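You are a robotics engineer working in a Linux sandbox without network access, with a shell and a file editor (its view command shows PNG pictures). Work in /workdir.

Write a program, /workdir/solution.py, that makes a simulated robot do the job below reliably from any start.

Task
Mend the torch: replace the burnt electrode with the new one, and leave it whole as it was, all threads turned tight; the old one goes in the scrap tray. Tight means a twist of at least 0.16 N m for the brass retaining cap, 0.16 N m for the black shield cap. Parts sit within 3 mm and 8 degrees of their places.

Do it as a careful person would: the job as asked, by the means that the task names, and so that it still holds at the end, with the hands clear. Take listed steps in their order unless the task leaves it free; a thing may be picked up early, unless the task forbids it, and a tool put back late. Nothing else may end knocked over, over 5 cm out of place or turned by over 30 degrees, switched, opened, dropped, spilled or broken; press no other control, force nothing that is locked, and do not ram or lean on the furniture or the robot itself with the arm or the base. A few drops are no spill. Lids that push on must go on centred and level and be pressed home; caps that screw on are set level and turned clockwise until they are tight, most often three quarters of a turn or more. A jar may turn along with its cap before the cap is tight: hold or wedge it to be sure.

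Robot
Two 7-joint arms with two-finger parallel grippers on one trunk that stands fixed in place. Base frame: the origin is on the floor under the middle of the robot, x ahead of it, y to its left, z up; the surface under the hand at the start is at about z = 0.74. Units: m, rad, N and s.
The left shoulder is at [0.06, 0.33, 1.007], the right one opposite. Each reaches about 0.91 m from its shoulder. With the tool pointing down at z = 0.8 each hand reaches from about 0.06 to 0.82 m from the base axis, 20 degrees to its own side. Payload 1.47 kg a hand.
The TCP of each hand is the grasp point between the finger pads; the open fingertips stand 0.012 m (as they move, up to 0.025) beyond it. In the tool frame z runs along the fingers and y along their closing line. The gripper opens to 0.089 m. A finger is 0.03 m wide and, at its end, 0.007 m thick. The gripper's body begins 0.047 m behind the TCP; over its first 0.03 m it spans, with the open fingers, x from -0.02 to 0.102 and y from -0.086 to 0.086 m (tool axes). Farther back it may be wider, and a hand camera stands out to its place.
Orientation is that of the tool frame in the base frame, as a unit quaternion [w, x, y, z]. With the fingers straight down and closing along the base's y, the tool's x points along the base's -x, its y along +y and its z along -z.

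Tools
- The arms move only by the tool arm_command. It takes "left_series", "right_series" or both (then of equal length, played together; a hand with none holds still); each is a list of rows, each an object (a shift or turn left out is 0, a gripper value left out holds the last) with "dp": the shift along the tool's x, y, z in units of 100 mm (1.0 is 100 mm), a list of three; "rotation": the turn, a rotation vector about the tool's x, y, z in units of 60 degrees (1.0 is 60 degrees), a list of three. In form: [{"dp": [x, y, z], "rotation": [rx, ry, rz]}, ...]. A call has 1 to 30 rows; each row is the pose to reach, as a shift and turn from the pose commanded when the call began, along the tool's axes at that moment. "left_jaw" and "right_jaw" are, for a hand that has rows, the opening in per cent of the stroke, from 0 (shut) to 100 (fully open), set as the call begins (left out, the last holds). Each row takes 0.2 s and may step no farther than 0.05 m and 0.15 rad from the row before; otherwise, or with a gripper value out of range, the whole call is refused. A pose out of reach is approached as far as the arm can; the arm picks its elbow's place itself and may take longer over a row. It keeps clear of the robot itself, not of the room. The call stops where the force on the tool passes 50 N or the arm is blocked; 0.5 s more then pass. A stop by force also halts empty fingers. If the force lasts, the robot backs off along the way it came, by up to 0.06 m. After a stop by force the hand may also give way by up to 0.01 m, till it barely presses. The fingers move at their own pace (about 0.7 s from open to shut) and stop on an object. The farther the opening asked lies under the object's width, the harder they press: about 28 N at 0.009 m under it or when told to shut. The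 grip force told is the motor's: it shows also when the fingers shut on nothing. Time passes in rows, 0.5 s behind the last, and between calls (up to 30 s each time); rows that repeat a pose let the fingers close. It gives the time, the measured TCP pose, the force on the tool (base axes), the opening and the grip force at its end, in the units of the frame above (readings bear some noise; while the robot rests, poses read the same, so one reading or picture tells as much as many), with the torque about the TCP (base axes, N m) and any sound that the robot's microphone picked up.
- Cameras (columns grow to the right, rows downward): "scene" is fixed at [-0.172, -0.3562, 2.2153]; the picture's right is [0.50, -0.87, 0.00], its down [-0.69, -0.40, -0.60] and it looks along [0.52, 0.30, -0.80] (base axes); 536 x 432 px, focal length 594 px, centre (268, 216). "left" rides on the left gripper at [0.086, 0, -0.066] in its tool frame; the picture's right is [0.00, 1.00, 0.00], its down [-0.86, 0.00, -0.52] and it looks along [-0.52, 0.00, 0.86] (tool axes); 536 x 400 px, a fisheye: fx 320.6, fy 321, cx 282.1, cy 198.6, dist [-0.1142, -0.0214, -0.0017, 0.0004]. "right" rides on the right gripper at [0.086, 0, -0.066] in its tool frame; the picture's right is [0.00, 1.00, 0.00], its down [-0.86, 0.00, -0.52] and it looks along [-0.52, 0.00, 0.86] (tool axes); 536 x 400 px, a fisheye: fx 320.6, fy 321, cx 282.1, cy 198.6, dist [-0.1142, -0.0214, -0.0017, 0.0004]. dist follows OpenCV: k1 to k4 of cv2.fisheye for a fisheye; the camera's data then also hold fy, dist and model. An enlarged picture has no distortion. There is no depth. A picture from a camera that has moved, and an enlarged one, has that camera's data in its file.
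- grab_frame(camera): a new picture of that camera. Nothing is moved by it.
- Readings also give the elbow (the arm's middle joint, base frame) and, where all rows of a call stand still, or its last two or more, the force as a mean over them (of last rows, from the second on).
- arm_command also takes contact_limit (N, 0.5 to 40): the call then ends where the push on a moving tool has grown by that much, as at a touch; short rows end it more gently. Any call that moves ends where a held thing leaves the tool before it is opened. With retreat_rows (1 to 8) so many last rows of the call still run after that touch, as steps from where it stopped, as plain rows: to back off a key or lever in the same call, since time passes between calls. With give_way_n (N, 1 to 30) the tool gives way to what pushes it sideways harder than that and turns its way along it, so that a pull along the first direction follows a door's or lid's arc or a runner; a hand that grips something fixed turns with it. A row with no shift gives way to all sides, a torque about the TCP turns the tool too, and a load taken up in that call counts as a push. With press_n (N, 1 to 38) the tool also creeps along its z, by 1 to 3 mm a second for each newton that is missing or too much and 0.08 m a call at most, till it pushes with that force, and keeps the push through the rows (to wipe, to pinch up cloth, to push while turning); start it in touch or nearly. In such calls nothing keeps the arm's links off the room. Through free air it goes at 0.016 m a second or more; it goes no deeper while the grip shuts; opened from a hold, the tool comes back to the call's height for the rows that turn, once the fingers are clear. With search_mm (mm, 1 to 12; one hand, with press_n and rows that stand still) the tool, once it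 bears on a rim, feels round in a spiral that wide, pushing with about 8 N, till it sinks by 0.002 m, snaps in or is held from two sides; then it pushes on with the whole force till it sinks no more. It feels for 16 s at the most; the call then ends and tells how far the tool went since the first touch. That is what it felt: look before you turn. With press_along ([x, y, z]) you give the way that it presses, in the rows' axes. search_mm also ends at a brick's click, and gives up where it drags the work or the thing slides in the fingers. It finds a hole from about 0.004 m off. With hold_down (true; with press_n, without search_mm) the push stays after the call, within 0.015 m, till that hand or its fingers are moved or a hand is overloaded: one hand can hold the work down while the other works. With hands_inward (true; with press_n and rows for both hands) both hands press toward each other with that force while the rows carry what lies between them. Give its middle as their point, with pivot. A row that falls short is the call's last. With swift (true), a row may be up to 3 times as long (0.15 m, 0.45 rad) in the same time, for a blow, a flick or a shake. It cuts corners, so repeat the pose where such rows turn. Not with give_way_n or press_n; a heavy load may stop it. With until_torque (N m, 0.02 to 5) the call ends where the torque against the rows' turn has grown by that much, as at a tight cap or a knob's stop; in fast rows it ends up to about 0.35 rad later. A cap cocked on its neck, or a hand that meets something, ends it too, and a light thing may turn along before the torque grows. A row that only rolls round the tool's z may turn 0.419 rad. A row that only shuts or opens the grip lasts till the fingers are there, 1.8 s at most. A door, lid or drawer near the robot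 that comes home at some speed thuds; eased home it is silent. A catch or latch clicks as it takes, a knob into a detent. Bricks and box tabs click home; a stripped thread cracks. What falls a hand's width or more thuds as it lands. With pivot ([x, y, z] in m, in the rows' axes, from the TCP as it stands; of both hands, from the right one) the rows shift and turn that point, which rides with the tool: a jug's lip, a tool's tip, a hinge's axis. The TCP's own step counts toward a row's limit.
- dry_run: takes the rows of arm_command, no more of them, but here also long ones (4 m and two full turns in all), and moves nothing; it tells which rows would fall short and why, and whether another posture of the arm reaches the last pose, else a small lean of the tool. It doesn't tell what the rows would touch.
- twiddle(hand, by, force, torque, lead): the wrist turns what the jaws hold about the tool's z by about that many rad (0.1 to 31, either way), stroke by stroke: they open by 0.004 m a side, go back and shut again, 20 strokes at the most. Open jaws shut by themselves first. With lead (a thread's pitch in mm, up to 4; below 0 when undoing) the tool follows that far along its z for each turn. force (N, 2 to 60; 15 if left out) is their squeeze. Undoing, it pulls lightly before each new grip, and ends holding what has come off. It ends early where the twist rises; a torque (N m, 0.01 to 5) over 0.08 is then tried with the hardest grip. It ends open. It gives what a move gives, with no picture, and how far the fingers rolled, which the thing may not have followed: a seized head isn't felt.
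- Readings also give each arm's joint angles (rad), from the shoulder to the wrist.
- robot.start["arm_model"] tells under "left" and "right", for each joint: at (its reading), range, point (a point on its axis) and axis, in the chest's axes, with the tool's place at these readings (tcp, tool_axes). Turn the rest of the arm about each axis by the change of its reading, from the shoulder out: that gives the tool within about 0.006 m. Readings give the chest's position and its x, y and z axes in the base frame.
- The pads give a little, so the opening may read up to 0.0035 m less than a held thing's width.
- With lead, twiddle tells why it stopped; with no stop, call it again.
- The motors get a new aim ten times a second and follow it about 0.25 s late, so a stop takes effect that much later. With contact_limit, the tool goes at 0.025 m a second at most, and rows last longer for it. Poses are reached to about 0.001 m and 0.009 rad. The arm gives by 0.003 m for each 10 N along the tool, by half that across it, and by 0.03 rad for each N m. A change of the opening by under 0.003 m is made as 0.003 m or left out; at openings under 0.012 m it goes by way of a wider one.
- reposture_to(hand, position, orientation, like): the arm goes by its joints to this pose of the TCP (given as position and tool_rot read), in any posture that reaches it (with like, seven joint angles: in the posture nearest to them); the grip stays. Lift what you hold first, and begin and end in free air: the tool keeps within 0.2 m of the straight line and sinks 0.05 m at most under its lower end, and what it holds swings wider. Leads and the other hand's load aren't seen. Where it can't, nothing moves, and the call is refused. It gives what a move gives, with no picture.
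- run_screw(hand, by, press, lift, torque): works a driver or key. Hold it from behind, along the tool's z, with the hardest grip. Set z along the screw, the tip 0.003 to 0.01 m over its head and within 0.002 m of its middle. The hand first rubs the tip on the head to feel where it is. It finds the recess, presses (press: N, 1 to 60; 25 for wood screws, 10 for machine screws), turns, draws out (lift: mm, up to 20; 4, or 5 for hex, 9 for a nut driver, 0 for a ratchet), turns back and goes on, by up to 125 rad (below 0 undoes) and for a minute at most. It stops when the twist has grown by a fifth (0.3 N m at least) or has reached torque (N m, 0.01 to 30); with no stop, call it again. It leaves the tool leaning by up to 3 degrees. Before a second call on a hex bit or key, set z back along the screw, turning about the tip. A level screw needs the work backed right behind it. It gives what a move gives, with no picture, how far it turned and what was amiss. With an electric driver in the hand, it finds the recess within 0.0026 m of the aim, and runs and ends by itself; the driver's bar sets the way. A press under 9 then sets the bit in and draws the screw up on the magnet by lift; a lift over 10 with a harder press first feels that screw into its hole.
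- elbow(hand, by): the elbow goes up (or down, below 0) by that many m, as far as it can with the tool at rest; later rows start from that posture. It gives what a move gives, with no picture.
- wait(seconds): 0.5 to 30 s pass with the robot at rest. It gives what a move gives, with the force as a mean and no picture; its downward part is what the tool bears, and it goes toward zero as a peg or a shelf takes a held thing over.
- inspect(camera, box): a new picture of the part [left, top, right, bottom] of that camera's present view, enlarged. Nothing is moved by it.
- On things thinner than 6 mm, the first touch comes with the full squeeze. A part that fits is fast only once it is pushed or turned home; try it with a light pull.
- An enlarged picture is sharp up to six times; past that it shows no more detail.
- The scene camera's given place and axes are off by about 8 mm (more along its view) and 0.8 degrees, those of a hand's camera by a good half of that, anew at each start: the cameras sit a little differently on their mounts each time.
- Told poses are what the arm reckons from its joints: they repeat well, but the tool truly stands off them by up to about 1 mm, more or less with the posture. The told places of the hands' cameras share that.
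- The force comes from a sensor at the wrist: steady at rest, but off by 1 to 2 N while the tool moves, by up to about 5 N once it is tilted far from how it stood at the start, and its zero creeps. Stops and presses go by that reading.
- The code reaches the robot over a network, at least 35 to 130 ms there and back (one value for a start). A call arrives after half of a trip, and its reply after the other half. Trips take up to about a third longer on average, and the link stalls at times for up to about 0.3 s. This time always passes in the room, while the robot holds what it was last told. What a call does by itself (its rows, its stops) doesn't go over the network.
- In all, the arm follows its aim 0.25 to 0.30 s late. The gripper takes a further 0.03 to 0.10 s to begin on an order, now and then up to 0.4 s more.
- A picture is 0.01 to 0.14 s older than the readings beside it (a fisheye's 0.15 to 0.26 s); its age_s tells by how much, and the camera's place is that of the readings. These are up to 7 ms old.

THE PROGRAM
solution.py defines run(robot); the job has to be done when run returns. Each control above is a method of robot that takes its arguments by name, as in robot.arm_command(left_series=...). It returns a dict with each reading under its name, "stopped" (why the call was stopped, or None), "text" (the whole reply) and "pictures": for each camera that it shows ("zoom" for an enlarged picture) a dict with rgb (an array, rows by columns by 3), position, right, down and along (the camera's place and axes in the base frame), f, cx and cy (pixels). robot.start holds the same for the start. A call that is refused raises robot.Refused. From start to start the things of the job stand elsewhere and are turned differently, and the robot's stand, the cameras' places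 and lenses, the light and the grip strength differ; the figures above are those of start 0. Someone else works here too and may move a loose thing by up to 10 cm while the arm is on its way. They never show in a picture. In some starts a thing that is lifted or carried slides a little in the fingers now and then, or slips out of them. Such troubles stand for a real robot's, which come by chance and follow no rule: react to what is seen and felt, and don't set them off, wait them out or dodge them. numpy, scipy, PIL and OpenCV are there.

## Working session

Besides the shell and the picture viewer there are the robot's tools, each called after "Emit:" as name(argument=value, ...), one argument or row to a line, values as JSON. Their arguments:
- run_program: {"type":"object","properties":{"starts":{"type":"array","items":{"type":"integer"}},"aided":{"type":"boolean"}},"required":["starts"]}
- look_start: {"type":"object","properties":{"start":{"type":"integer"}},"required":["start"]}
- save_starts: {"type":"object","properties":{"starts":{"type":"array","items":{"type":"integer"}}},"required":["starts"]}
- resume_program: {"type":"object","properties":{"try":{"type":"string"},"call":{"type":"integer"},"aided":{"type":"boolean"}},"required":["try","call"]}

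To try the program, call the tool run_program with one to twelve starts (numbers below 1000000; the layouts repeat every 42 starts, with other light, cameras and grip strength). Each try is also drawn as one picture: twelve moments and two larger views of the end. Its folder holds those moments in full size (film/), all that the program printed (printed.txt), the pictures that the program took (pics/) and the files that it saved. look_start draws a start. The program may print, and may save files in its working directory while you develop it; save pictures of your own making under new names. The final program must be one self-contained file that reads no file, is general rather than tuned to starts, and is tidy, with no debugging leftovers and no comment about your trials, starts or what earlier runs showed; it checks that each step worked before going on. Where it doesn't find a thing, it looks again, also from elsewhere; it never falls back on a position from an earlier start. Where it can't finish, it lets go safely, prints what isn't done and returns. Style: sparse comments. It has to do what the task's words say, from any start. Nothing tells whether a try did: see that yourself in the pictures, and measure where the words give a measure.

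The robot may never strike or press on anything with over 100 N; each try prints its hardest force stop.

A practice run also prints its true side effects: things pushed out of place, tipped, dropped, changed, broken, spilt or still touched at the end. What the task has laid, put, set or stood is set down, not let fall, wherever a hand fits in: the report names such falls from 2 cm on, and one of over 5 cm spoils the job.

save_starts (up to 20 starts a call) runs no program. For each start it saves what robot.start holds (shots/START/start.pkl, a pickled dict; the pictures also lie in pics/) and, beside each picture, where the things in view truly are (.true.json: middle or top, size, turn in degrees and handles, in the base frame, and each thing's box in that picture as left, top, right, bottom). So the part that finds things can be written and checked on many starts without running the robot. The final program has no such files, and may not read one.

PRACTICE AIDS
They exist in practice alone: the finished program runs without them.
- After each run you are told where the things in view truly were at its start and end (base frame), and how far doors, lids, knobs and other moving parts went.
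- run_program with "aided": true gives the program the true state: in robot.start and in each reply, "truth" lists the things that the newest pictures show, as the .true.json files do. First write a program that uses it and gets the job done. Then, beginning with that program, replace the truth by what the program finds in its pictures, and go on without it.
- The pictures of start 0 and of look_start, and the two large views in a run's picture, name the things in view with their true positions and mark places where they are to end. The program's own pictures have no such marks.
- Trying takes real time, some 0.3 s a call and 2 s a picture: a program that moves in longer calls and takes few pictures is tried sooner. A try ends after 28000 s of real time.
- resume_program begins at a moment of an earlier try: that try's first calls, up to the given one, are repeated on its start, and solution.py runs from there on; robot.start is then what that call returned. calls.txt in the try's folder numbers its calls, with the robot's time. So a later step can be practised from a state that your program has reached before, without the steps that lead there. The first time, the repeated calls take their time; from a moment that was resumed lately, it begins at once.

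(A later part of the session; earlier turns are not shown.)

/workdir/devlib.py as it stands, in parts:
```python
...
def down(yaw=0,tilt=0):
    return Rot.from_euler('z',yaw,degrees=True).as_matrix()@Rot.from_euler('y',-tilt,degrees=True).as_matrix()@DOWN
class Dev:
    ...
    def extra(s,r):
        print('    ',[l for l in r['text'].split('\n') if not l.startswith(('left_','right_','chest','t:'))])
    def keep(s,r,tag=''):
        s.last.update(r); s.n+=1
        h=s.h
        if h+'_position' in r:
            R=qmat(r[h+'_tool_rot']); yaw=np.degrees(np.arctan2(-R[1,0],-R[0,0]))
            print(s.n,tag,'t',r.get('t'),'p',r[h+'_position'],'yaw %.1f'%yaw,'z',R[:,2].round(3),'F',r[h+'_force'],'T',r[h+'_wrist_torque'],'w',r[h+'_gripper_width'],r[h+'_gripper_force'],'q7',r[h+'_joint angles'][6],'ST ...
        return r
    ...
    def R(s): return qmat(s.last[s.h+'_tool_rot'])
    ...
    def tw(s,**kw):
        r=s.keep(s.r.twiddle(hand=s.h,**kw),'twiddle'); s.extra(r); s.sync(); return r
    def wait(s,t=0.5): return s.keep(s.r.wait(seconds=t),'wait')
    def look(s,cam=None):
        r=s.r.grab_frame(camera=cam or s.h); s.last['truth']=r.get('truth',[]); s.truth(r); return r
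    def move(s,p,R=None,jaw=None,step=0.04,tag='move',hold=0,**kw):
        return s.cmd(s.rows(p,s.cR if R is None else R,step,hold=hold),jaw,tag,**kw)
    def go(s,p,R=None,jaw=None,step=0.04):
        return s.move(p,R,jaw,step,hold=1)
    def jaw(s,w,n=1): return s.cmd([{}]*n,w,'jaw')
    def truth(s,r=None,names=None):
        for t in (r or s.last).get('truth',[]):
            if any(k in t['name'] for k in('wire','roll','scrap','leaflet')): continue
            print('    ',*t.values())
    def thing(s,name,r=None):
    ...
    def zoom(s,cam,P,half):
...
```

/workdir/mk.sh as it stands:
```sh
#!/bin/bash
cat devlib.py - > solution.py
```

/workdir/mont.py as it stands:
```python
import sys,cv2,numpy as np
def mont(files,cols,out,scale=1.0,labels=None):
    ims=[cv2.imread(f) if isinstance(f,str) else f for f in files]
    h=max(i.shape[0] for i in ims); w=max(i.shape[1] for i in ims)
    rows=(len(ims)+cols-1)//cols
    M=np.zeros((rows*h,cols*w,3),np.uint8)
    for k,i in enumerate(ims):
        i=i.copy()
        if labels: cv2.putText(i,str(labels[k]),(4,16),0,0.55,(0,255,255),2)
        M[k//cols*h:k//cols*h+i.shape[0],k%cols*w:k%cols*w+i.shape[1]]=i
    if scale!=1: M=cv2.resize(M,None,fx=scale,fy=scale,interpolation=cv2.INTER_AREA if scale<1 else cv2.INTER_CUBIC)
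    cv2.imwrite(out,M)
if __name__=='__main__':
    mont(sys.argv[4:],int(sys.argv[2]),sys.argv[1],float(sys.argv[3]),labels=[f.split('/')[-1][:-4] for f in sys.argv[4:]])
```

View /workdir/v/a.png

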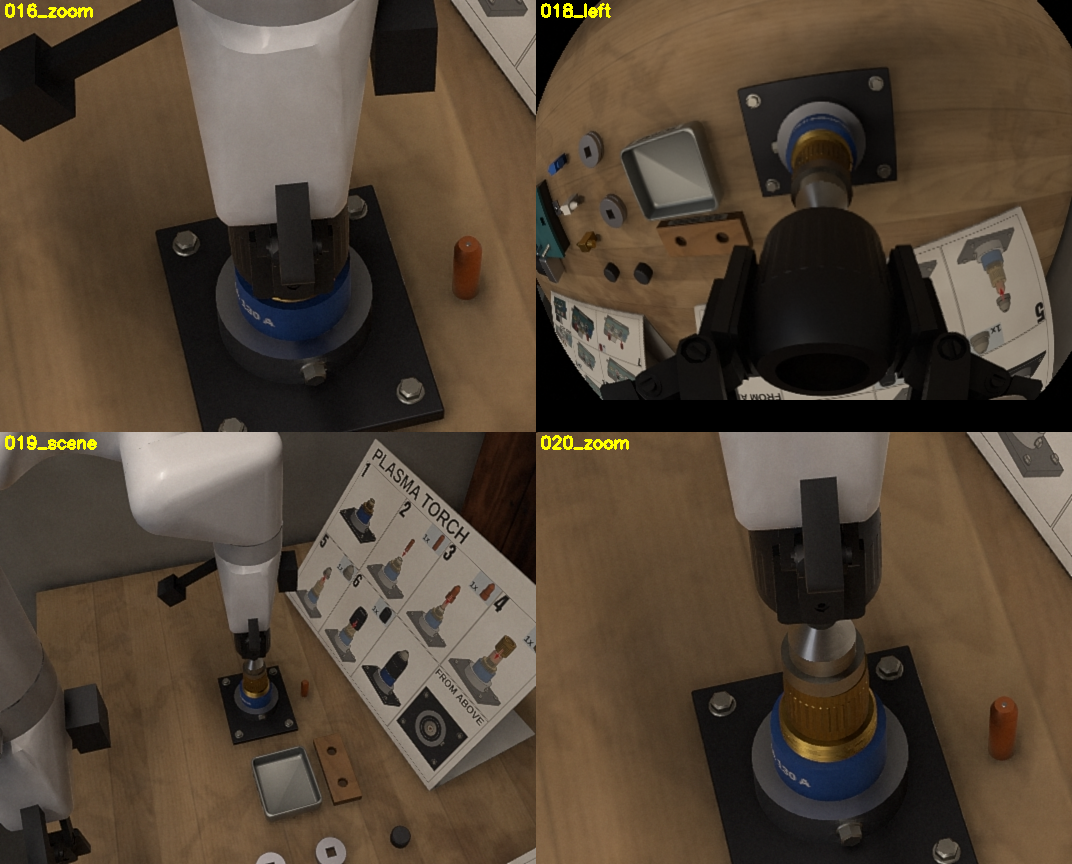

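```bash
cd /workdir; cat runs/007_start1/calls.txt | tail -9; ./mk.sh <<'E'
def run(robot):
    d=Dev(robot); e=Dev(robot,'right')
    c=np.array([.6,.21,.82])
    e.go([0.5,0.037,0.95],down(60,59)); e.go([0.5,0.037,0.87],down(60,59))
    d.last.update(e.last|{k:v for k,v in d.last.items() if k.startswith('left')})
    d.go([0.6,0.35,0.927],down(0))
    d.go([0.6,0.35,0.785])
    d.move([0.6,0.35,0.76],contact_limit=4,step=0.004)
    d.jaw(0.07); d.go([0.6,0.35,0.90])
    e.zoom('right',c,40)
    d.go([0.6,0.21,0.90],jaw=0.06); d.look(); d.zoom('left',c+[0,0,.015],70)
    d.go([0.6,0.21,0.856]); d.jaw(0.0); d.wait()
    e.zoom('right',c,40)
    d.move(d.cp+[0,0,0.06],step=0.01,contact_limit=10)
    d.look()
    e.zoom('right',c+[0,0,0.035],50)
    d.go([0.54,0.35,0.916],down(0))
    d.go([0.54,0.35,0.775])
    d.move([0.54,0.35,0.74],contact_limit=4,step=0.004)
    d.jaw(0.06); d.go([0.54,0.35,0.90]); d.look()
    d.go([0.6,0.21,0.90],jaw=0.06); d.look(); d.zoom('left',c+[0,0,.015],70)
    e.zoom('right',c,40)
E
```

```text
8 42.8 s twiddle
9 109.7 s twiddle
10 109.8 s grab_frame
11 109.8 s grab_frame
12 109.9 s inspect
13 114.1 s arm_command
14 114.1 s grab_frame
15 114.2 s grab_frame
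16 114.3 s inspect
```

Emit:
resume_program(
  try="runs/007_start1",
  call=13,
  aided=true,
)

```text
start 1: the program ran to its end; ended at 142 s after 28 calls; force stops 0; side effects: none; picture: runs/008_start1/film.png
truly, at the start (base frame, m): new electrode middle [0.676, 0.21, 0.758], turned 14.0 degrees; torch shield middle [0.6, 0.21, 0.85], turned -90.0 degrees; black shield cap middle [0.6, 0.21, 0.82], turned -90.0 degrees; plasma scrap top [0.608, 0.068, 0.744], turned -88.0 degrees; drive roll middle [0.56, -0.038, 0.747], turned -90.0 degrees; blue wire guide middle [0.555, -0.124, 0.755], turned -90.0 degrees; white wire guide middle [0.615, -0.12, 0.755], turned -90.0 degrees; scrap tray middle [0.608, 0.068, 0.752], turned -88.0 degrees; drive roll middle [0.64, -0.038, 0.747], turned -90.0 degrees; brass wire guide middle [0.675, -0.123, 0.755], turned -90.0 degrees
truly, at the end (base frame, m): new electrode middle [0.676, 0.21, 0.758], turned 14.0 degrees; copper nozzle middle [0.6, 0.21, 0.837], turned -91.0 degrees; torch shield middle [0.747, 0.169, 0.753], turned -125.0 degrees; brass retaining cap middle [0.6, 0.21, 0.819], turned -90.0 degrees; black shield cap middle [0.6, 0.349, 0.767], turned 91.0 degrees; plasma scrap top [0.608, 0.068, 0.744], turned -88.0 degrees; drive roll middle [0.56, -0.038, 0.747], turned -90.0 degrees; scrap tray middle [0.608, 0.068, 0.752], turned -88.0 degrees; blue wire guide middle [0.555, -0.124, 0.755], turned -90.0 degrees; drive roll middle [0.64, -0.038, 0.747], turned -90.0 degrees; white wire guide middle [0.615, -0.12, 0.755], turned -90.0 degrees; leaflet middle [0.844, 0.238, 0.873], turned -77.0 degrees; brass wire guide middle [0.675, -0.123, 0.755], turned -90.0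 degrees; black roll knob middle [0.735, -0.04, 0.749], turned -90.0 degrees; black roll knob middle [0.735, -0.11, 0.749], turned -90.0 degrees
.0 0 [0.803, 0.834]
     black shield cap [0.6, 0.349, 0.767] [0.048, 0.048, 0.054] 91.0 0 [0.74, 0.794]
11 move t 133.8 p [0.5546, 0.3174, 0.9016] yaw -0.1 z [ 0.  0. -1.] F [-0.1, 0.4, -0.3] T [-0.05, -0.03, -0.01] w 0.0 21.2 q7 2.941 STOP stopped in row 4 (left hand): the held thing left the tool; the commanded pose is now the measured one
     ["left joints allow a turn about the tool's z of: [6.109, -0.524]", 'heard: thud', 'stopped in row 4 (left hand): the held thing left the tool; the commanded pose is now the measured one']
12 move t 135.4 p [0.5397, 0.3501, 0.7747] yaw -0.1 z [-0.    -0.002 -1.   ] F [0.1, 0.2, 0.0] T [-0.04, -0.01, -0.01] w 0.0 20.9 q7 2.674 
13 move t 136.9 p [0.5399, 0.3502, 0.7649] yaw -0.1 z [-0.    -0.002 -1.   ] F [-0.6, 0.4, 0.9] T [-0.04, -0.05, -0.01] w 0.0 21.3 q7 2.656 STOP stopped in row 5 (left hand): the force on the tool changed by as much as was asked; the commanded pose now lies on the row's line, as far along as the tool got
     ["left joints allow a turn about the tool's z of: [6.283, -0.698]", "stopped in row 5 (left hand): the force on the tool changed by as much as was asked; the commanded pose now lies on the row's line, as far along as the tool got"]
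14 jaw t 138.3 p [0.5399, 0.3496, 0.7647] yaw -0.2 z [-0.    -0.002 -1.   ] F [-0.5, 0.1, 0.1] T [-0.01, -0.1, -0.01] w 0.0597 0.0 q7 2.655 
15 move t 140.0 p [0.54, 0.3498, 0.8991] yaw -0.1 z [ 0.002 -0.002 -1.   ] F [-0.3, 0.1, 0.0] T [-0.01, -0.06, -0.01] w 0.0597 0.0 q7 2.909 
     new electrode [0.676, 0.21, 0.758] [0.012, 0.012, 0.036] 14.0 0 [0.74, 0.776]
     copper nozzle [0.6, 0.21, 0.837] [0.025, 0.025, 0.046] -91.0 0 [0.814, 0.86]
     torch shield [0.747, 0.169, 0.753] [0.033, 0.033, 0.031] -125.0 117 [0.728, 0.779]
     brass retaining cap [0.6, 0.21, 0.819] [0.034, 0.034, 0.031] -90.0 0 [0.803, 0.834]
     black shield cap [0.6, 0.349, 0.767] [0.048, 0.048, 0.054] 91.0 0 [0.74, 0.794]
16 move t 141.7 p [0.6001, 0.2089, 0.8993] yaw -0.2 z [-0.    -0.002 -1.   ] F [-0.2, 0.3, 0.2] T [-0.04, -0.04, -0.01] w 0.0597 0.0 q7 3.07 
     new electrode [0.676, 0.21, 0.758] [0.012, 0.012, 0.036] 14.0 0 [0.74, 0.776]
     copper nozzle [0.6, 0.21, 0.837] [0.025, 0.025, 0.046] -91.0 0 [0.814, 0.86]
     torch shield [0.747, 0.169, 0.753] [0.033, 0.033, 0.031] -125.0 117 [0.728, 0.779]
     brass retaining cap [0.6, 0.21, 0.819] [0.034, 0.034, 0.031] -90.0 0 [0.803, 0.834]
     black shield cap [0.6, 0.349, 0.767] [0.048, 0.048, 0.054] 91.0 0 [0.74, 0.794]
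```

```bash
cd /workdir; grep -v '^   ' runs/008_start1/printed.txt | head -12 | cut -c1-200; cat runs/008_start1/calls.txt | tail -28 | tr '\n' ';'; python3 mont.py v/a.png 3 1 $(ls runs/008_start1/pics/*zoom.png)
```

```text
1 move t 117.2 p [0.4996, 0.0372, 0.9498] yaw 60.3 z [ 0.433  0.741 -0.514] F [-0.2, 0.1, 1.0] T [-0.11, 0.03, 0.07] w 0.0887 0.0 q7 -3.081 
2 move t 118.1 p [0.501, 0.0359, 0.8981] yaw 59.7 z [ 0.425  0.744 -0.516] F [-0.5, 0.4, 0.9] T [-0.12, 0.02, 0.01] w 0.0887 0.2 q7 -3.079 
1 move t 119.7 p [0.5999, 0.3492, 0.9269] yaw 0.1 z [-0.     0.002 -1.   ] F [-0.3, 0.1, -0.9] T [-0.03, -0.06, -0.01] w 0.0479 28.0 q7 2.887 
2 move t 121.3 p [0.6003, 0.3493, 0.7852] yaw -0.0 z [ 0.     0.002 -1.   ] F [-0.7, 0.2, -0.7] T [-0.02, -0.13, 0.0] w 0.0479 27.4 q7 2.749 
3 move t 122.9 p [0.6006, 0.3493, 0.7742] yaw -0.0 z [ 0.  0. -1.] F [-0.5, 0.0, 0.4] T [-0.02, -0.09, -0.01] w 0.0479 27.3 q7 2.738 STOP stopped in row 5 (left hand): the force on the tool changed by
4 jaw t 123.8 p [0.6006, 0.3493, 0.7742] yaw -0.0 z [ 0.  0. -1.] F [-0.5, 0.3, 0.0] T [-0.05, -0.09, -0.01] w 0.07 0.1 q7 2.738 
5 move t 125.4 p [0.5999, 0.3504, 0.9006] yaw 0.1 z [-0.     0.002 -1.   ] F [-0.5, 0.0, -0.4] T [0.02, -0.08, -0.01] w 0.07 0.1 q7 2.866 
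6 move t 127.2 p [0.5997, 0.2096, 0.9007] yaw 0.1 z [ 0.  0. -1.] F [-0.2, -0.1, -0.4] T [0.03, -0.05, -0.01] w 0.06 0.1 q7 3.065 
7 move t 128.6 p [0.5995, 0.2101, 0.8559] yaw 0.1 z [-0.     0.002 -1.   ] F [-0.2, 0.6, -0.1] T [-0.08, -0.05, 0.0] w 0.06 0.1 q7 3.026 
8 jaw t 129.7 p [0.5996, 0.2102, 0.8561] yaw 0.1 z [ 0.  0. -1.] F [-0.2, 0.4, 0.2] T [-0.07, -0.04, 0.0] w 0.0337 27.8 q7 3.026 
9 wait t 130.8 p [0.5996, 0.2102, 0.8561] yaw 0.1 z [ 0.  0. -1.] F [-0.3, 0.3, 0.1] T [-0.04, -0.05, 0.0] w 0.0337 28.0 q7 3.026 
10 move t 131.9 p [0.5995, 0.2101, 0.8562] yaw 0.1 z [-0.     0.002 -1.   ] F [-0.7, 0.3, -0.1] T [-0.06, -0.09, 0.01] w 0.0337 27.8 q7 3.028 STOP stopped in row 2 (left hand): the force on the tool c
14 117.2 s arm_command;15 118.1 s arm_command;16 119.7 s arm_command;17 121.3 s arm_command;18 122.9 s arm_command;19 123.8 s arm_command;20 125.4 s arm_command;21 125.5 s inspect;22 127.2 s arm_command;23 127.3 s grab_frame;24 127.4 s inspect;25 128.6 s arm_command;26 129.7 s arm_command;27 130.8 s wait;28 130.8 s inspect;29 131.9 s arm_command;30 132.0 s grab_frame;31 132.1 s inspect;32 133.8 s arm_command;33 135.4 s arm_command;34 136.9 s arm_command;35 138.3 s arm_command;36 140.0 s arm_command;37 140.1 s grab_frame;38 141.7 s arm_command;39 141.7 s grab_frame;40 141.8 s inspect;41 141.8 s inspect;
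```

View /workdir/v/a.png

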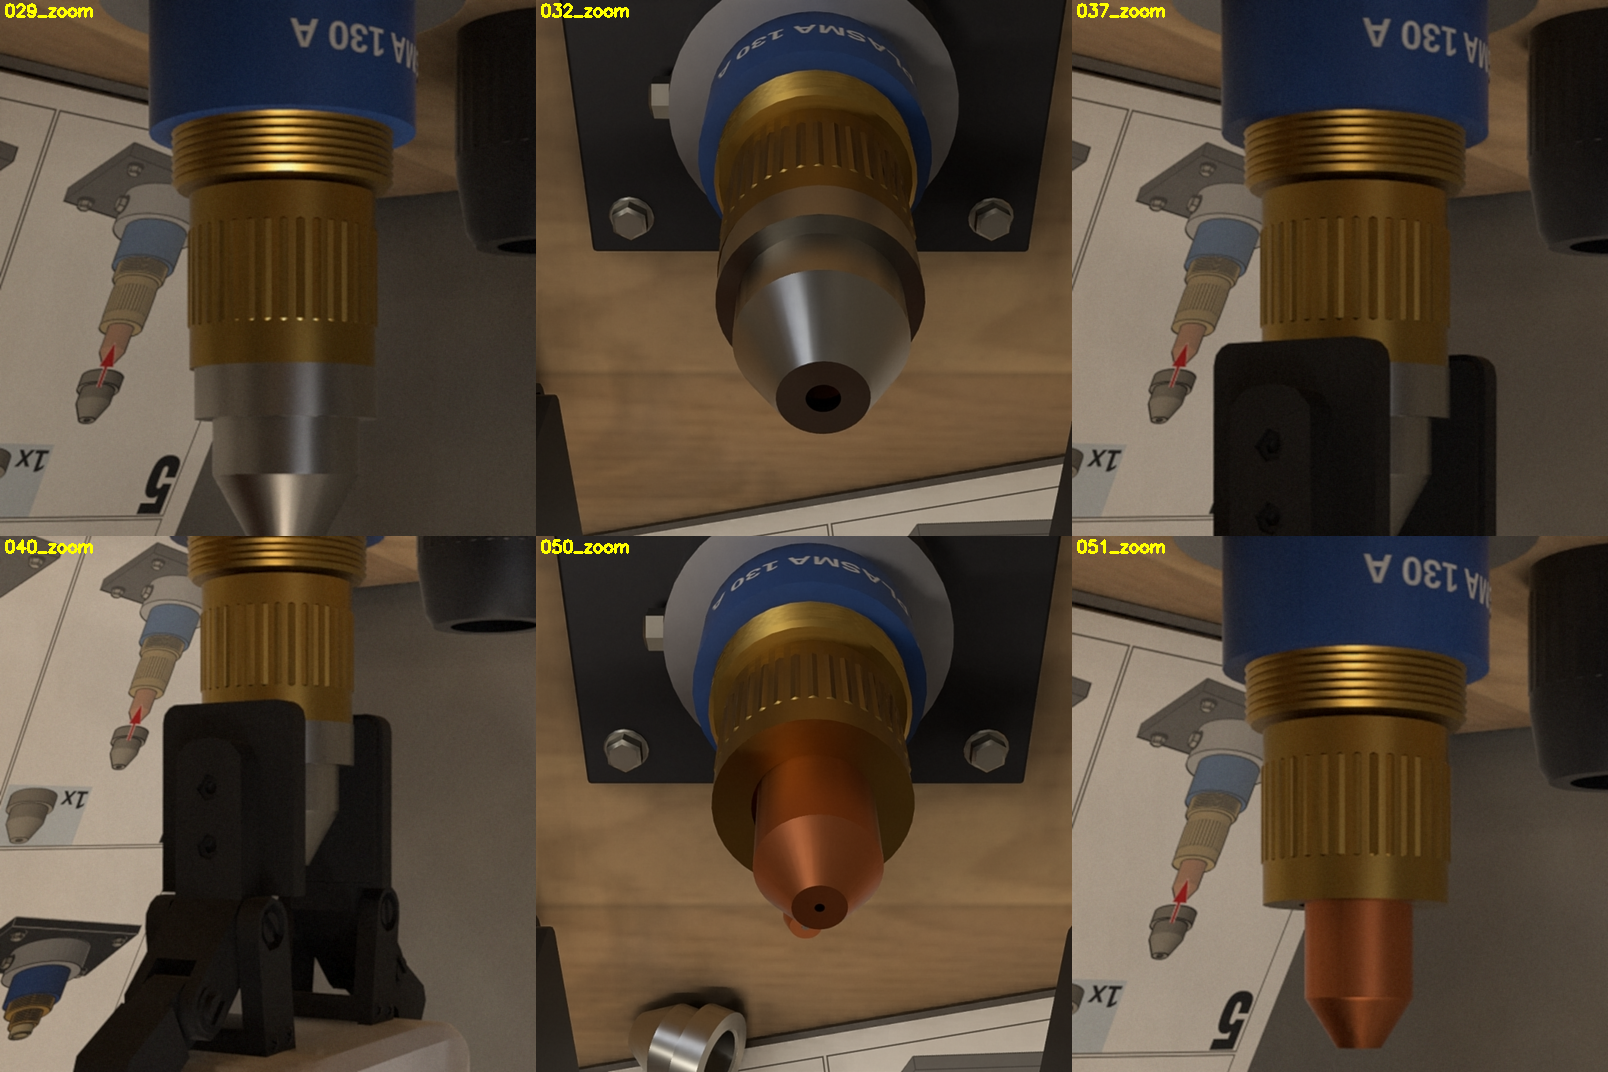

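```bash
cd /workdir; python3 - <<'E'
s=open('devlib.py').read()
s=s.replace("'STOP %s'%r['stopped']","'STOP %s'%r['stopped'][:90]")
s=s.replace("('left_','right_','chest','t:')","('left','right','chest','t:','stopped')")
s=s.replace("if h+'_position' in r:","if h+'_position' in r and (tag!='move' or r['stopped']):")
s=s.replace("'p',r[h+'_position'],'yaw %.1f'%yaw,'z',R[:,2].round(3),","'p',r[h+'_position'],'yaw %.1f'%yaw,'z',R[:2,2].round(3),")
open('devlib.py','w').write(s)
E
./mk.sh <<'E'
def run(robot):
    d=Dev(robot); e=Dev(robot,'right')
    c=np.array([.6,.21,.82])
    def park(x,z,w):
        d.go([x,0.35,d.cp[2]],down(0))
        d.go([x,0.35,z+0.008])
        d.move([x,0.35,z-0.01],contact_limit=3,step=0.004)
        d.jaw(w); d.go([x,0.35,0.90])
        d.go([0.6,0.21,0.90],jaw=0.05); d.look(); d.zoom('left',c+[0,0,.015],70)
        e.zoom('right',c+[0,0,.015],40)
    d.go([0.6,0.21,0.861],down(0)); d.jaw(0.0)
    d.move(d.cp+[0,0,0.05],step=0.01,contact_limit=10)
    park(0.54,0.767,0.05)
    d.go([0.6,0.21,0.835],jaw=0.055); d.jaw(0.0)
    r=d.tw(by=-31,force=30,lead=-1.5)
    d.look()
    d.move(d.cp+[0,0,0.06],step=0.01,contact_limit=10)
    d.look()
    e.zoom('right',c+[0,0,0.035],50)
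    park(0.48,0.772,0.05)
E
```

```text
(no output)
```

Emit:
resume_program(
  try="runs/008_start1",
  call=22,
  aided=true,
)

```text
start 1: the program ran to its end; ended at 227 s after 28 calls; force stops 0; side effects: none; picture: runs/009_start1/film.png
truly, at the start (base frame, m): new electrode middle [0.676, 0.21, 0.758], turned 14.0 degrees; torch shield middle [0.6, 0.21, 0.85], turned -90.0 degrees; black shield cap middle [0.6, 0.21, 0.82], turned -90.0 degrees; plasma scrap top [0.608, 0.068, 0.744], turned -88.0 degrees; drive roll middle [0.56, -0.038, 0.747], turned -90.0 degrees; blue wire guide middle [0.555, -0.124, 0.755], turned -90.0 degrees; white wire guide middle [0.615, -0.12, 0.755], turned -90.0 degrees; scrap tray middle [0.608, 0.068, 0.752], turned -88.0 degrees; drive roll middle [0.64, -0.038, 0.747], turned -90.0 degrees; brass wire guide middle [0.675, -0.123, 0.755], turned -90.0 degrees
truly, at the end (base frame, m): new electrode middle [0.676, 0.21, 0.758], turned 14.0 degrees; copper nozzle middle [0.6, 0.21, 0.837], turned -90.0 degrees; torch shield middle [0.54, 0.35, 0.755], turned -89.0 degrees; brass retaining cap middle [0.6, 0.21, 0.822], turned -89.0 degrees; black shield cap middle [0.6, 0.349, 0.767], turned 91.0 degrees; plasma scrap top [0.608, 0.068, 0.744], turned -88.0 degrees; drive roll middle [0.56, -0.038, 0.747], turned -90.0 degrees; scrap tray middle [0.608, 0.068, 0.752], turned -88.0 degrees; blue wire guide middle [0.555, -0.124, 0.755], turned -90.0 degrees; drive roll middle [0.64, -0.038, 0.747], turned -90.0 degrees; white wire guide middle [0.615, -0.12, 0.755], turned -90.0 degrees; leaflet middle [0.844, 0.238, 0.873], turned -77.0 degrees; brass wire guide middle [0.675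, -0.123, 0.755], turned -90.0 degrees; black roll knob middle [0.735, -0.04, 0.749], turned -90.0 degrees; black roll knob middle [0.735, -0.11, 0.749], turned -90.0 degrees
7 jaw t 138.3 p [0.5404, 0.3507, 0.766] yaw 0.1 z [-0.002 -0.   ] F [-0.2, 0.4, -0.3] T [-0.05, -0.06, 0.0] w 0.05 0.0 q7 2.655 
     new electrode [0.676, 0.21, 0.758] [0.012, 0.012, 0.036] 14.0 0 [0.74, 0.776]
     copper nozzle [0.6, 0.21, 0.837] [0.025, 0.025, 0.046] -90.0 0 [0.814, 0.86]
     torch shield [0.54, 0.35, 0.755] [0.033, 0.033, 0.031] -89.0 0 [0.74, 0.771]
     brass retaining cap [0.6, 0.21, 0.819] [0.034, 0.034, 0.031] -90.0 0 [0.803, 0.834]
     black shield cap [0.6, 0.349, 0.767] [0.048, 0.048, 0.054] 91.0 0 [0.74, 0.794]
11 jaw t 144.7 p [0.5992, 0.21, 0.8346] yaw 0.1 z [-0.     0.002] F [-0.2, 0.0, 0.0] T [0.01, -0.05, -0.01] w 0.0337 27.8 q7 3.012 
12 twiddle t 214.2 p [0.6009, 0.2104, 0.8375] yaw 0.1 z [ 0.006 -0.004] F [-0.5, 0.5, 0.3] T [-0.08, -0.09, 0.0] w 0.0508 0.1 q7 3.061 
     ['fingers rolled: -12.584', 'strokes: 6']
     new electrode [0.676, 0.21, 0.758] [0.012, 0.012, 0.036] 14.0 0 [0.74, 0.776]
     copper nozzle [0.6, 0.21, 0.837] [0.025, 0.025, 0.046] -90.0 0 [0.814, 0.86]
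     torch shield [0.54, 0.35, 0.755] [0.033, 0.033, 0.031] -89.0 0 [0.74, 0.771]
     brass retaining cap [0.6, 0.21, 0.822] [0.034, 0.034, 0.031] -89.0 0 [0.806, 0.837]
     black shield cap [0.6, 0.349, 0.767] [0.048, 0.048, 0.054] 91.0 0 [0.74, 0.794]
     new electrode [0.676, 0.21, 0.758] [0.012, 0.012, 0.036] 14.0 0 [0.74, 0.776]
     copper nozzle [0.6, 0.21, 0.837] [0.025, 0.025, 0.046] -90.0 0 [0.814, 0.86]
     torch shield [0.54, 0.35, 0.755] [0.033, 0.033, 0.031] -89.0 0 [0.74, 0.771]
     brass retaining cap [0.6, 0.21, 0.822] [0.034, 0.034, 0.031] -89.0 0 [0.806, 0.837]
     black shield cap [0.6, 0.349, 0.767] [0.048, 0.048, 0.054] 91.0 0 [0.74, 0.794]
16 move t 222.9 p [0.4807, 0.3488, 0.7629] yaw 0.1 z [-0.     0.002] F [-0.5, 0.4, 0.6] T [-0.06, -0.05, -0.01] w 0.0508 0.1 q7 2.604 STOP stopped in row 5 (left hand): the force on the tool changed by as much as was asked; the c
     []
17 jaw t 223.7 p [0.4796, 0.3501, 0.7632] yaw 0.1 z [-0.     0.002] F [-0.5, 0.4, 0.1] T [-0.05, -0.07, -0.01] w 0.0508 0.0 q7 2.602 
     new electrode [0.676, 0.21, 0.758] [0.012, 0.012, 0.036] 14.0 0 [0.74, 0.776]
     copper nozzle [0.6, 0.21, 0.837] [0.025, 0.025, 0.046] -90.0 0 [0.814, 0.86]
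     torch shield [0.54, 0.35, 0.755] [0.033, 0.033, 0.031] -89.0 0 [0.74, 0.771]
     brass retaining cap [0.6, 0.21, 0.822] [0.034, 0.034, 0.031] -89.0 0 [0.806, 0.837]
     black shield cap [0.6, 0.349, 0.767] [0.048, 0.048, 0.054] 91.0 0 [0.74, 0.794]
```

```bash
cd /workdir; grep twiddle runs/009_start1/calls.txt; python3 - <<'E'
s=open('devlib.py').read()
s=s.replace("def look(s,cam=None):","def look(s,cam=None,only=None):")
s=s.replace("s.truth(r); return r","s.truth(r,only); return r")
s=s.replace("print('    ',*t.values())","if names is None or any(k in t['name'] for k in names): print('    ',*t.values())")
open('devlib.py','w').write(s)
E
./mk.sh <<'E'
def run(robot):
    d=Dev(robot); e=Dev(robot,'right')
    c=np.array([.6,.21,.82])
    def park(x,z,w):
        d.go([x,0.35,d.cp[2]],down(0))
        d.go([x,0.35,z+0.008])
        d.move([x,0.35,z-0.01],contact_limit=3,step=0.004)
        d.jaw(w); d.go([x,0.35,0.90])
        d.go([0.6,0.21,0.90],jaw=0.05); d.look(only=['burnt','nozzle','swirl']); d.zoom('left',c+[0,0,.015],70)
        e.zoom('right',c+[0,0,.01],45)
    for k in range(3):
        r=d.tw(by=-31,force=30,lead=-1.5)
        if r['stopped']: break
    d.look(only=['brass'])
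    d.move(d.cp+[0,0,0.06],step=0.01,contact_limit=10)
    e.zoom('right',c+[0,0,0.035],50)
    park(0.48,0.772,0.05)
    d.go([0.6,0.21,0.858],jaw=0.04); d.jaw(0.0)
    d.move(d.cp+[0,0,0.06],step=0.01,contact_limit=10)
    e.zoom('right',c+[0,0,0.035],50)
    park(0.42,0.784,0.04)
E
```

```text
8 42.8 s twiddle
9 109.7 s twiddle
37 214.2 s twiddle
```

Emit:
resume_program(
  try="runs/009_start1",
  call=37,
  aided=true,
)

```text
start 1: the program ran to its end; ended at 274 s after 26 calls; force stops 0; side effects: none; picture: runs/010_start1/film.png
truly, at the start (base frame, m): new electrode middle [0.676, 0.21, 0.758], turned 14.0 degrees; torch shield middle [0.6, 0.21, 0.85], turned -90.0 degrees; black shield cap middle [0.6, 0.21, 0.82], turned -90.0 degrees; plasma scrap top [0.608, 0.068, 0.744], turned -88.0 degrees; drive roll middle [0.56, -0.038, 0.747], turned -90.0 degrees; blue wire guide middle [0.555, -0.124, 0.755], turned -90.0 degrees; white wire guide middle [0.615, -0.12, 0.755], turned -90.0 degrees; scrap tray middle [0.608, 0.068, 0.752], turned -88.0 degrees; drive roll middle [0.64, -0.038, 0.747], turned -90.0 degrees; brass wire guide middle [0.675, -0.123, 0.755], turned -90.0 degrees
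truly, at the end (base frame, m): new electrode middle [0.676, 0.21, 0.758], turned 14.0 degrees; copper nozzle middle [0.42, 0.35, 0.763], turned -90.0 degrees; torch shield middle [0.54, 0.35, 0.755], turned -89.0 degrees; brass retaining cap middle [0.48, 0.35, 0.755], turned -82.0 degrees; black shield cap middle [0.6, 0.349, 0.767], turned 91.0 degrees; burnt electrode middle [0.6, 0.21, 0.832], turned -90.0 degrees; plasma scrap top [0.608, 0.068, 0.744], turned -88.0 degrees; drive roll middle [0.56, -0.038, 0.747], turned -90.0 degrees; scrap tray middle [0.608, 0.068, 0.752], turned -88.0 degrees; blue wire guide middle [0.555, -0.124, 0.755], turned -90.0 degrees; drive roll middle [0.64, -0.038, 0.747], turned -90.0 degrees; white wire guide middle [0.615, -0.12, 0.755], turned -90.0 degrees; leaflet middle [0.844, 0.238, 0.873], turned -77.0 degrees; brass wire guide middle [0.675, -0.123, 0.755], turned -90.0 degrees; black roll knob middle [0.735, -0.04, 0.749], turned -90.0 degrees; black roll knob middle [0.735, -0.11, 0.749], turned -90.0 degrees
1 twiddle t 246.1 p [0.6009, 0.2097, 0.844] yaw 0.2 z [0.004 0.006] F [-0.8, 0.2, 0.0] T [0.0, -0.11, -0.01] w 0.0337 28.0 q7 3.067 STOP it has come off its thread and is still held
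     ['fingers rolled: -6.283', 'strokes: 3']
     brass retaining cap [0.6, 0.21, 0.823] [0.034, 0.034, 0.031] -88.0 0 [0.808, 0.839]
5 move t 254.2 p [0.4804, 0.3501, 0.7761] yaw 0.1 z [0.002 0.   ] F [-0.8, -0.2, 1.2] T [0.02, -0.04, -0.01] w 0.0332 28.1 q7 2.644 STOP stopped in row 3 (left hand): the force on the tool changed by as much as was asked; the c
     []
6 jaw t 255.2 p [0.4804, 0.3502, 0.7761] yaw 0.1 z [0.002 0.   ] F [-0.3, 0.1, 0.2] T [-0.01, -0.05, -0.01] w 0.0496 0.1 q7 2.644 
     copper nozzle [0.6, 0.21, 0.837] [0.025, 0.025, 0.046] -90.0 0 [0.814, 0.86]
10 jaw t 261.0 p [0.5997, 0.2104, 0.8582] yaw 0.1 z [0.002 0.   ] F [-0.4, 0.4, 0.0] T [-0.06, -0.06, -0.01] w 0.0196 27.8 q7 2.902 
14 move t 269.0 p [0.4194, 0.3505, 0.7839] yaw -0.0 z [ 0.    -0.002] F [-1.0, 0.5, 0.8] T [-0.06, -0.08, 0.0] w 0.0196 28.0 q7 2.62 STOP stopped in row 4 (left hand): the force on the tool changed by as much as was asked; the c
     []
15 jaw t 270.0 p [0.4195, 0.3505, 0.7839] yaw -0.0 z [ 0.    -0.002] F [-0.7, 0.4, -0.1] T [-0.06, -0.12, 0.0] w 0.0396 0.0 q7 2.62 
     copper nozzle [0.42, 0.35, 0.763] [0.025, 0.025, 0.046] -90.0 0 [0.74, 0.786]
     burnt electrode [0.6, 0.21, 0.832] [0.012, 0.012, 0.036] -90.0 0 [0.814, 0.85]
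```

```bash
cd /workdir; cat runs/010_start1/calls.txt | tail -3 | tr '\n' ';'; python3 mont.py v/a.png 3 1 $(ls runs/010_start1/pics/*zoom.png)
```

```text
61 273.6 s grab_frame;62 273.7 s inspect;63 273.7 s inspect;
```

View /workdir/v/a.png

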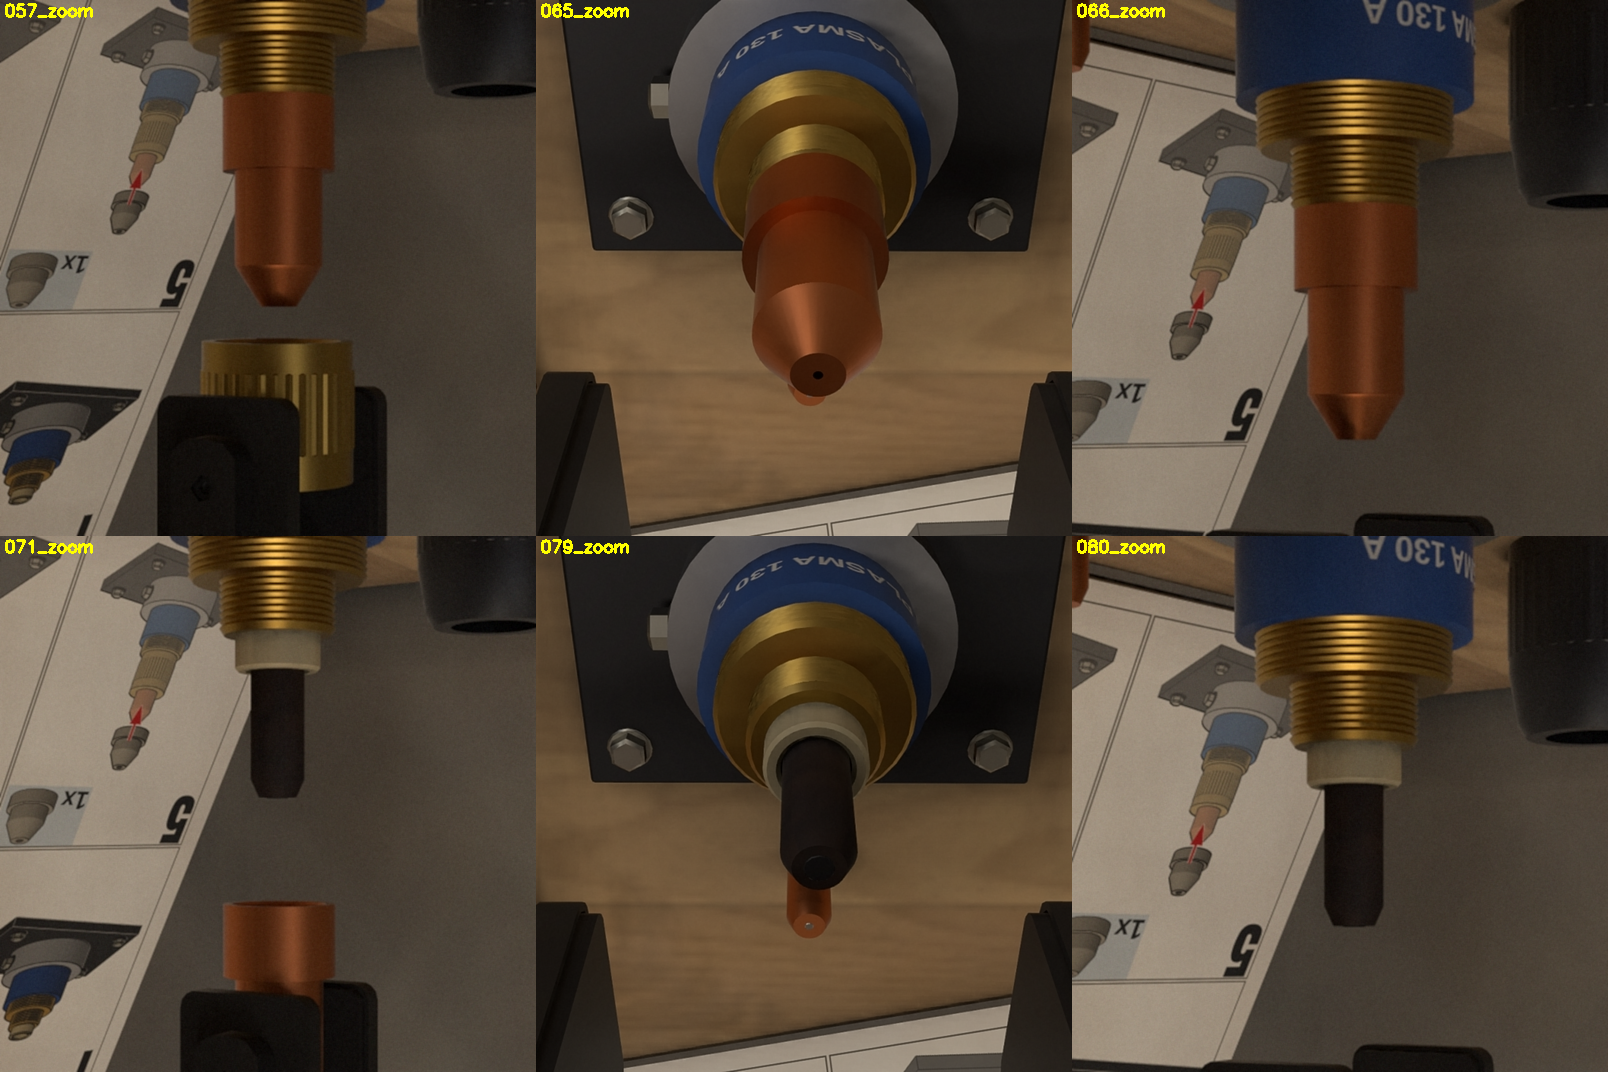

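```bash
cd /workdir; ./mk.sh <<'E'
def run(robot):
    d=Dev(robot); e=Dev(robot,'right')
    c=np.array([.6,.21,.82])
    d.go([0.6,0.21,0.851],jaw=0.03); d.jaw(0.0)
    for k in range(3): d.move(d.cp+[0,0,0.003],step=0.001,tag='pull',hold=1)
    d.move(d.cp+[0,0,0.05],step=0.01,contact_limit=25)
    e.zoom('right',c+[0,0,0.035],50)
    e.go([0.5,0.037,0.95]); e.go([0.4,-0.15,1.0])
    d.go([0.608,0.068,0.91]); d.go([0.608,0.068,0.79])
    d.move([0.608,0.068,0.77],contact_limit=3,step=0.004)
    d.jaw(0.025); d.go([0.608,0.068,0.9]); d.look(only=['burnt'])
    d.go([0.6,0.21,0.90]);  d.zoom('left',c,40)
    d.go([0.676,0.21,0.90],jaw=0.03);  d.zoom('left',[0.676,0.21,0.758],40)
    d.go([0.676,0.21,0.83],down(-70)); d.go([0.676,0.21,0.777]); d.jaw(0.0)
    d.go([0.676,0.21,0.88]); d.go([0.6,0.21,0.88],down(0));  d.zoom('left',[0.6,0.21,0.85],70); d.look(only=['new'])
    d.go([0.6,0.21,0.865])
    d.move([0.6,0.21,0.845],contact_limit=4,step=0.002); d.look(only=['new'])
E
```

```text
(no output)
```

Emit:
resume_program(
  try="runs/010_start1",
  call=63,
  aided=true,
)

```text
start 1: the program ran to its end; ended at 324 s after 29 calls; force stops 0; side effects: plasma electrode is still touched; picture: runs/011_start1/film.png
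truly, at the start (base frame, m): new electrode middle [0.676, 0.21, 0.758], turned 14.0 degrees; torch shield middle [0.6, 0.21, 0.85], turned -90.0 degrees; black shield cap middle [0.6, 0.21, 0.82], turned -90.0 degrees; plasma scrap top [0.608, 0.068, 0.744], turned -88.0 degrees; drive roll middle [0.56, -0.038, 0.747], turned -90.0 degrees; blue wire guide middle [0.555, -0.124, 0.755], turned -90.0 degrees; white wire guide middle [0.615, -0.12, 0.755], turned -90.0 degrees; scrap tray middle [0.608, 0.068, 0.752], turned -88.0 degrees; drive roll middle [0.64, -0.038, 0.747], turned -90.0 degrees; brass wire guide middle [0.675, -0.123, 0.755], turned -90.0 degrees
truly, at the end (base frame, m): new electrode middle [0.6, 0.21, 0.832], turned 84.0 degrees; copper nozzle middle [0.42, 0.35, 0.763], turned -89.0 degrees; torch shield middle [0.54, 0.35, 0.755], turned -89.0 degrees; brass retaining cap middle [0.478, 0.35, 0.755], turned 91.0 degrees; black shield cap middle [0.6, 0.349, 0.767], turned 91.0 degrees; burnt electrode middle [0.608, 0.068, 0.762], turned -102.0 degrees; plasma scrap top [0.608, 0.068, 0.744], turned -88.0 degrees; scrap tray middle [0.608, 0.068, 0.752], turned -88.0 degrees; leaflet middle [0.844, 0.238, 0.873], turned -77.0 degrees; drive roll middle [0.64, -0.038, 0.747], turned -90.0 degrees; drive roll middle [0.56, -0.038, 0.747], turned -90.0 degrees; blue wire guide middle [0.555, -0.124, 0.755], turned -90.0 degrees; black roll knob middle [0.735, -0.04, 0.749], turned -90.0 degrees; white wire guide middle [0.615, -0.12, 0.755], turned -90.0 degrees; brass wire guide middle [0.675, -0.123, 0.755], turned -90.0 degrees; black roll knob middle [0.735, -0.11, 0.749], turned -90.0 degrees
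2 jaw t 290.9 p [0.5994, 0.2102, 0.8511] yaw 0.3 z [0.002 0.   ] F [-0.7, 0.1, -0.1] T [-0.05, -0.11, -0.01] w 0.0121 27.6 q7 2.89 
3 pull t 292.4 p [0.6001, 0.2101, 0.8546] yaw 0.3 z [0.002 0.   ] F [-0.6, 0.3, -0.3] T [-0.04, -0.08, -0.01] w 0.0121 27.7 q7 2.894 
4 pull t 294.0 p [0.6001, 0.2103, 0.8576] yaw 0.3 z [0.004 0.   ] F [-0.2, 0.3, -0.4] T [-0.04, -0.05, -0.01] w 0.0121 27.7 q7 2.897 
5 pull t 295.6 p [0.6001, 0.2105, 0.8604] yaw 0.3 z [0.004 0.   ] F [-0.2, 0.5, -0.5] T [-0.07, -0.05, -0.01] w 0.0121 28.4 q7 2.899 
9 move t 305.8 p [0.6071, 0.0679, 0.7819] yaw 0.3 z [0.002 0.   ] F [-0.2, 0.4, 0.3] T [-0.04, -0.07, -0.01] w 0.0116 28.1 q7 3.002 STOP stopped in row 5 (left hand): the force on the tool changed by as much as was asked; the c
     []
10 jaw t 306.8 p [0.607, 0.0679, 0.7818] yaw 0.3 z [0.002 0.   ] F [-0.5, 0.3, 0.0] T [-0.05, -0.08, -0.01] w 0.0248 0.0 q7 3.002 
     burnt electrode [0.608, 0.068, 0.762] [0.012, 0.012, 0.036] -102.0 0 [0.744, 0.78]
16 jaw t 316.1 p [0.6764, 0.2099, 0.777] yaw -70.0 z [-0.001 -0.002] F [-0.6, 0.3, 0.1] T [-0.03, -0.1, -0.01] w 0.0121 28.1 q7 1.609 
     new electrode [0.6, 0.21, 0.861] [0.012, 0.012, 0.036] 84.0 1 [0.843, 0.879]
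20 move t 323.9 p [0.6007, 0.2105, 0.851] yaw -0.1 z [ 0.002 -0.002] F [-0.2, 0.4, 0.1] T [-0.04, -0.06, -0.01] w 0.0121 28.5 q7 2.73 STOP stopped in row 11 (left hand): the force on the tool changed by as much as was asked; the 
     []
     new electrode [0.6, 0.21, 0.832] [0.012, 0.012, 0.036] 84.0 0 [0.814, 0.85]
```

```bash
cd /workdir; cat runs/011_start1/calls.txt | tail -30 | tr '\n' ';'; python3 mont.py v/a.png 3 1 $(ls runs/011_start1/pics/*zoom.png) $(ls runs/011_start1/pics/*left.png | tail -2)
```

```text
63 288.5 s inspect;64 289.7 s arm_command;65 290.9 s arm_command;66 292.4 s arm_command;67 294.0 s arm_command;68 295.6 s arm_command;69 298.2 s arm_command;70 298.2 s inspect;71 299.4 s arm_command;72 301.4 s arm_command;73 303.0 s arm_command;74 304.4 s arm_command;75 305.8 s arm_command;76 306.8 s arm_command;77 308.2 s arm_command;78 308.3 s grab_frame;79 310.0 s arm_command;80 310.1 s inspect;81 311.3 s arm_command;82 311.4 s inspect;83 313.9 s arm_command;84 315.1 s arm_command;85 316.1 s arm_command;86 317.5 s arm_command;87 320.1 s arm_command;88 320.1 s inspect;89 320.2 s grab_frame;90 321.2 s arm_command;91 323.9 s arm_command;92 324.0 s grab_frame;
```

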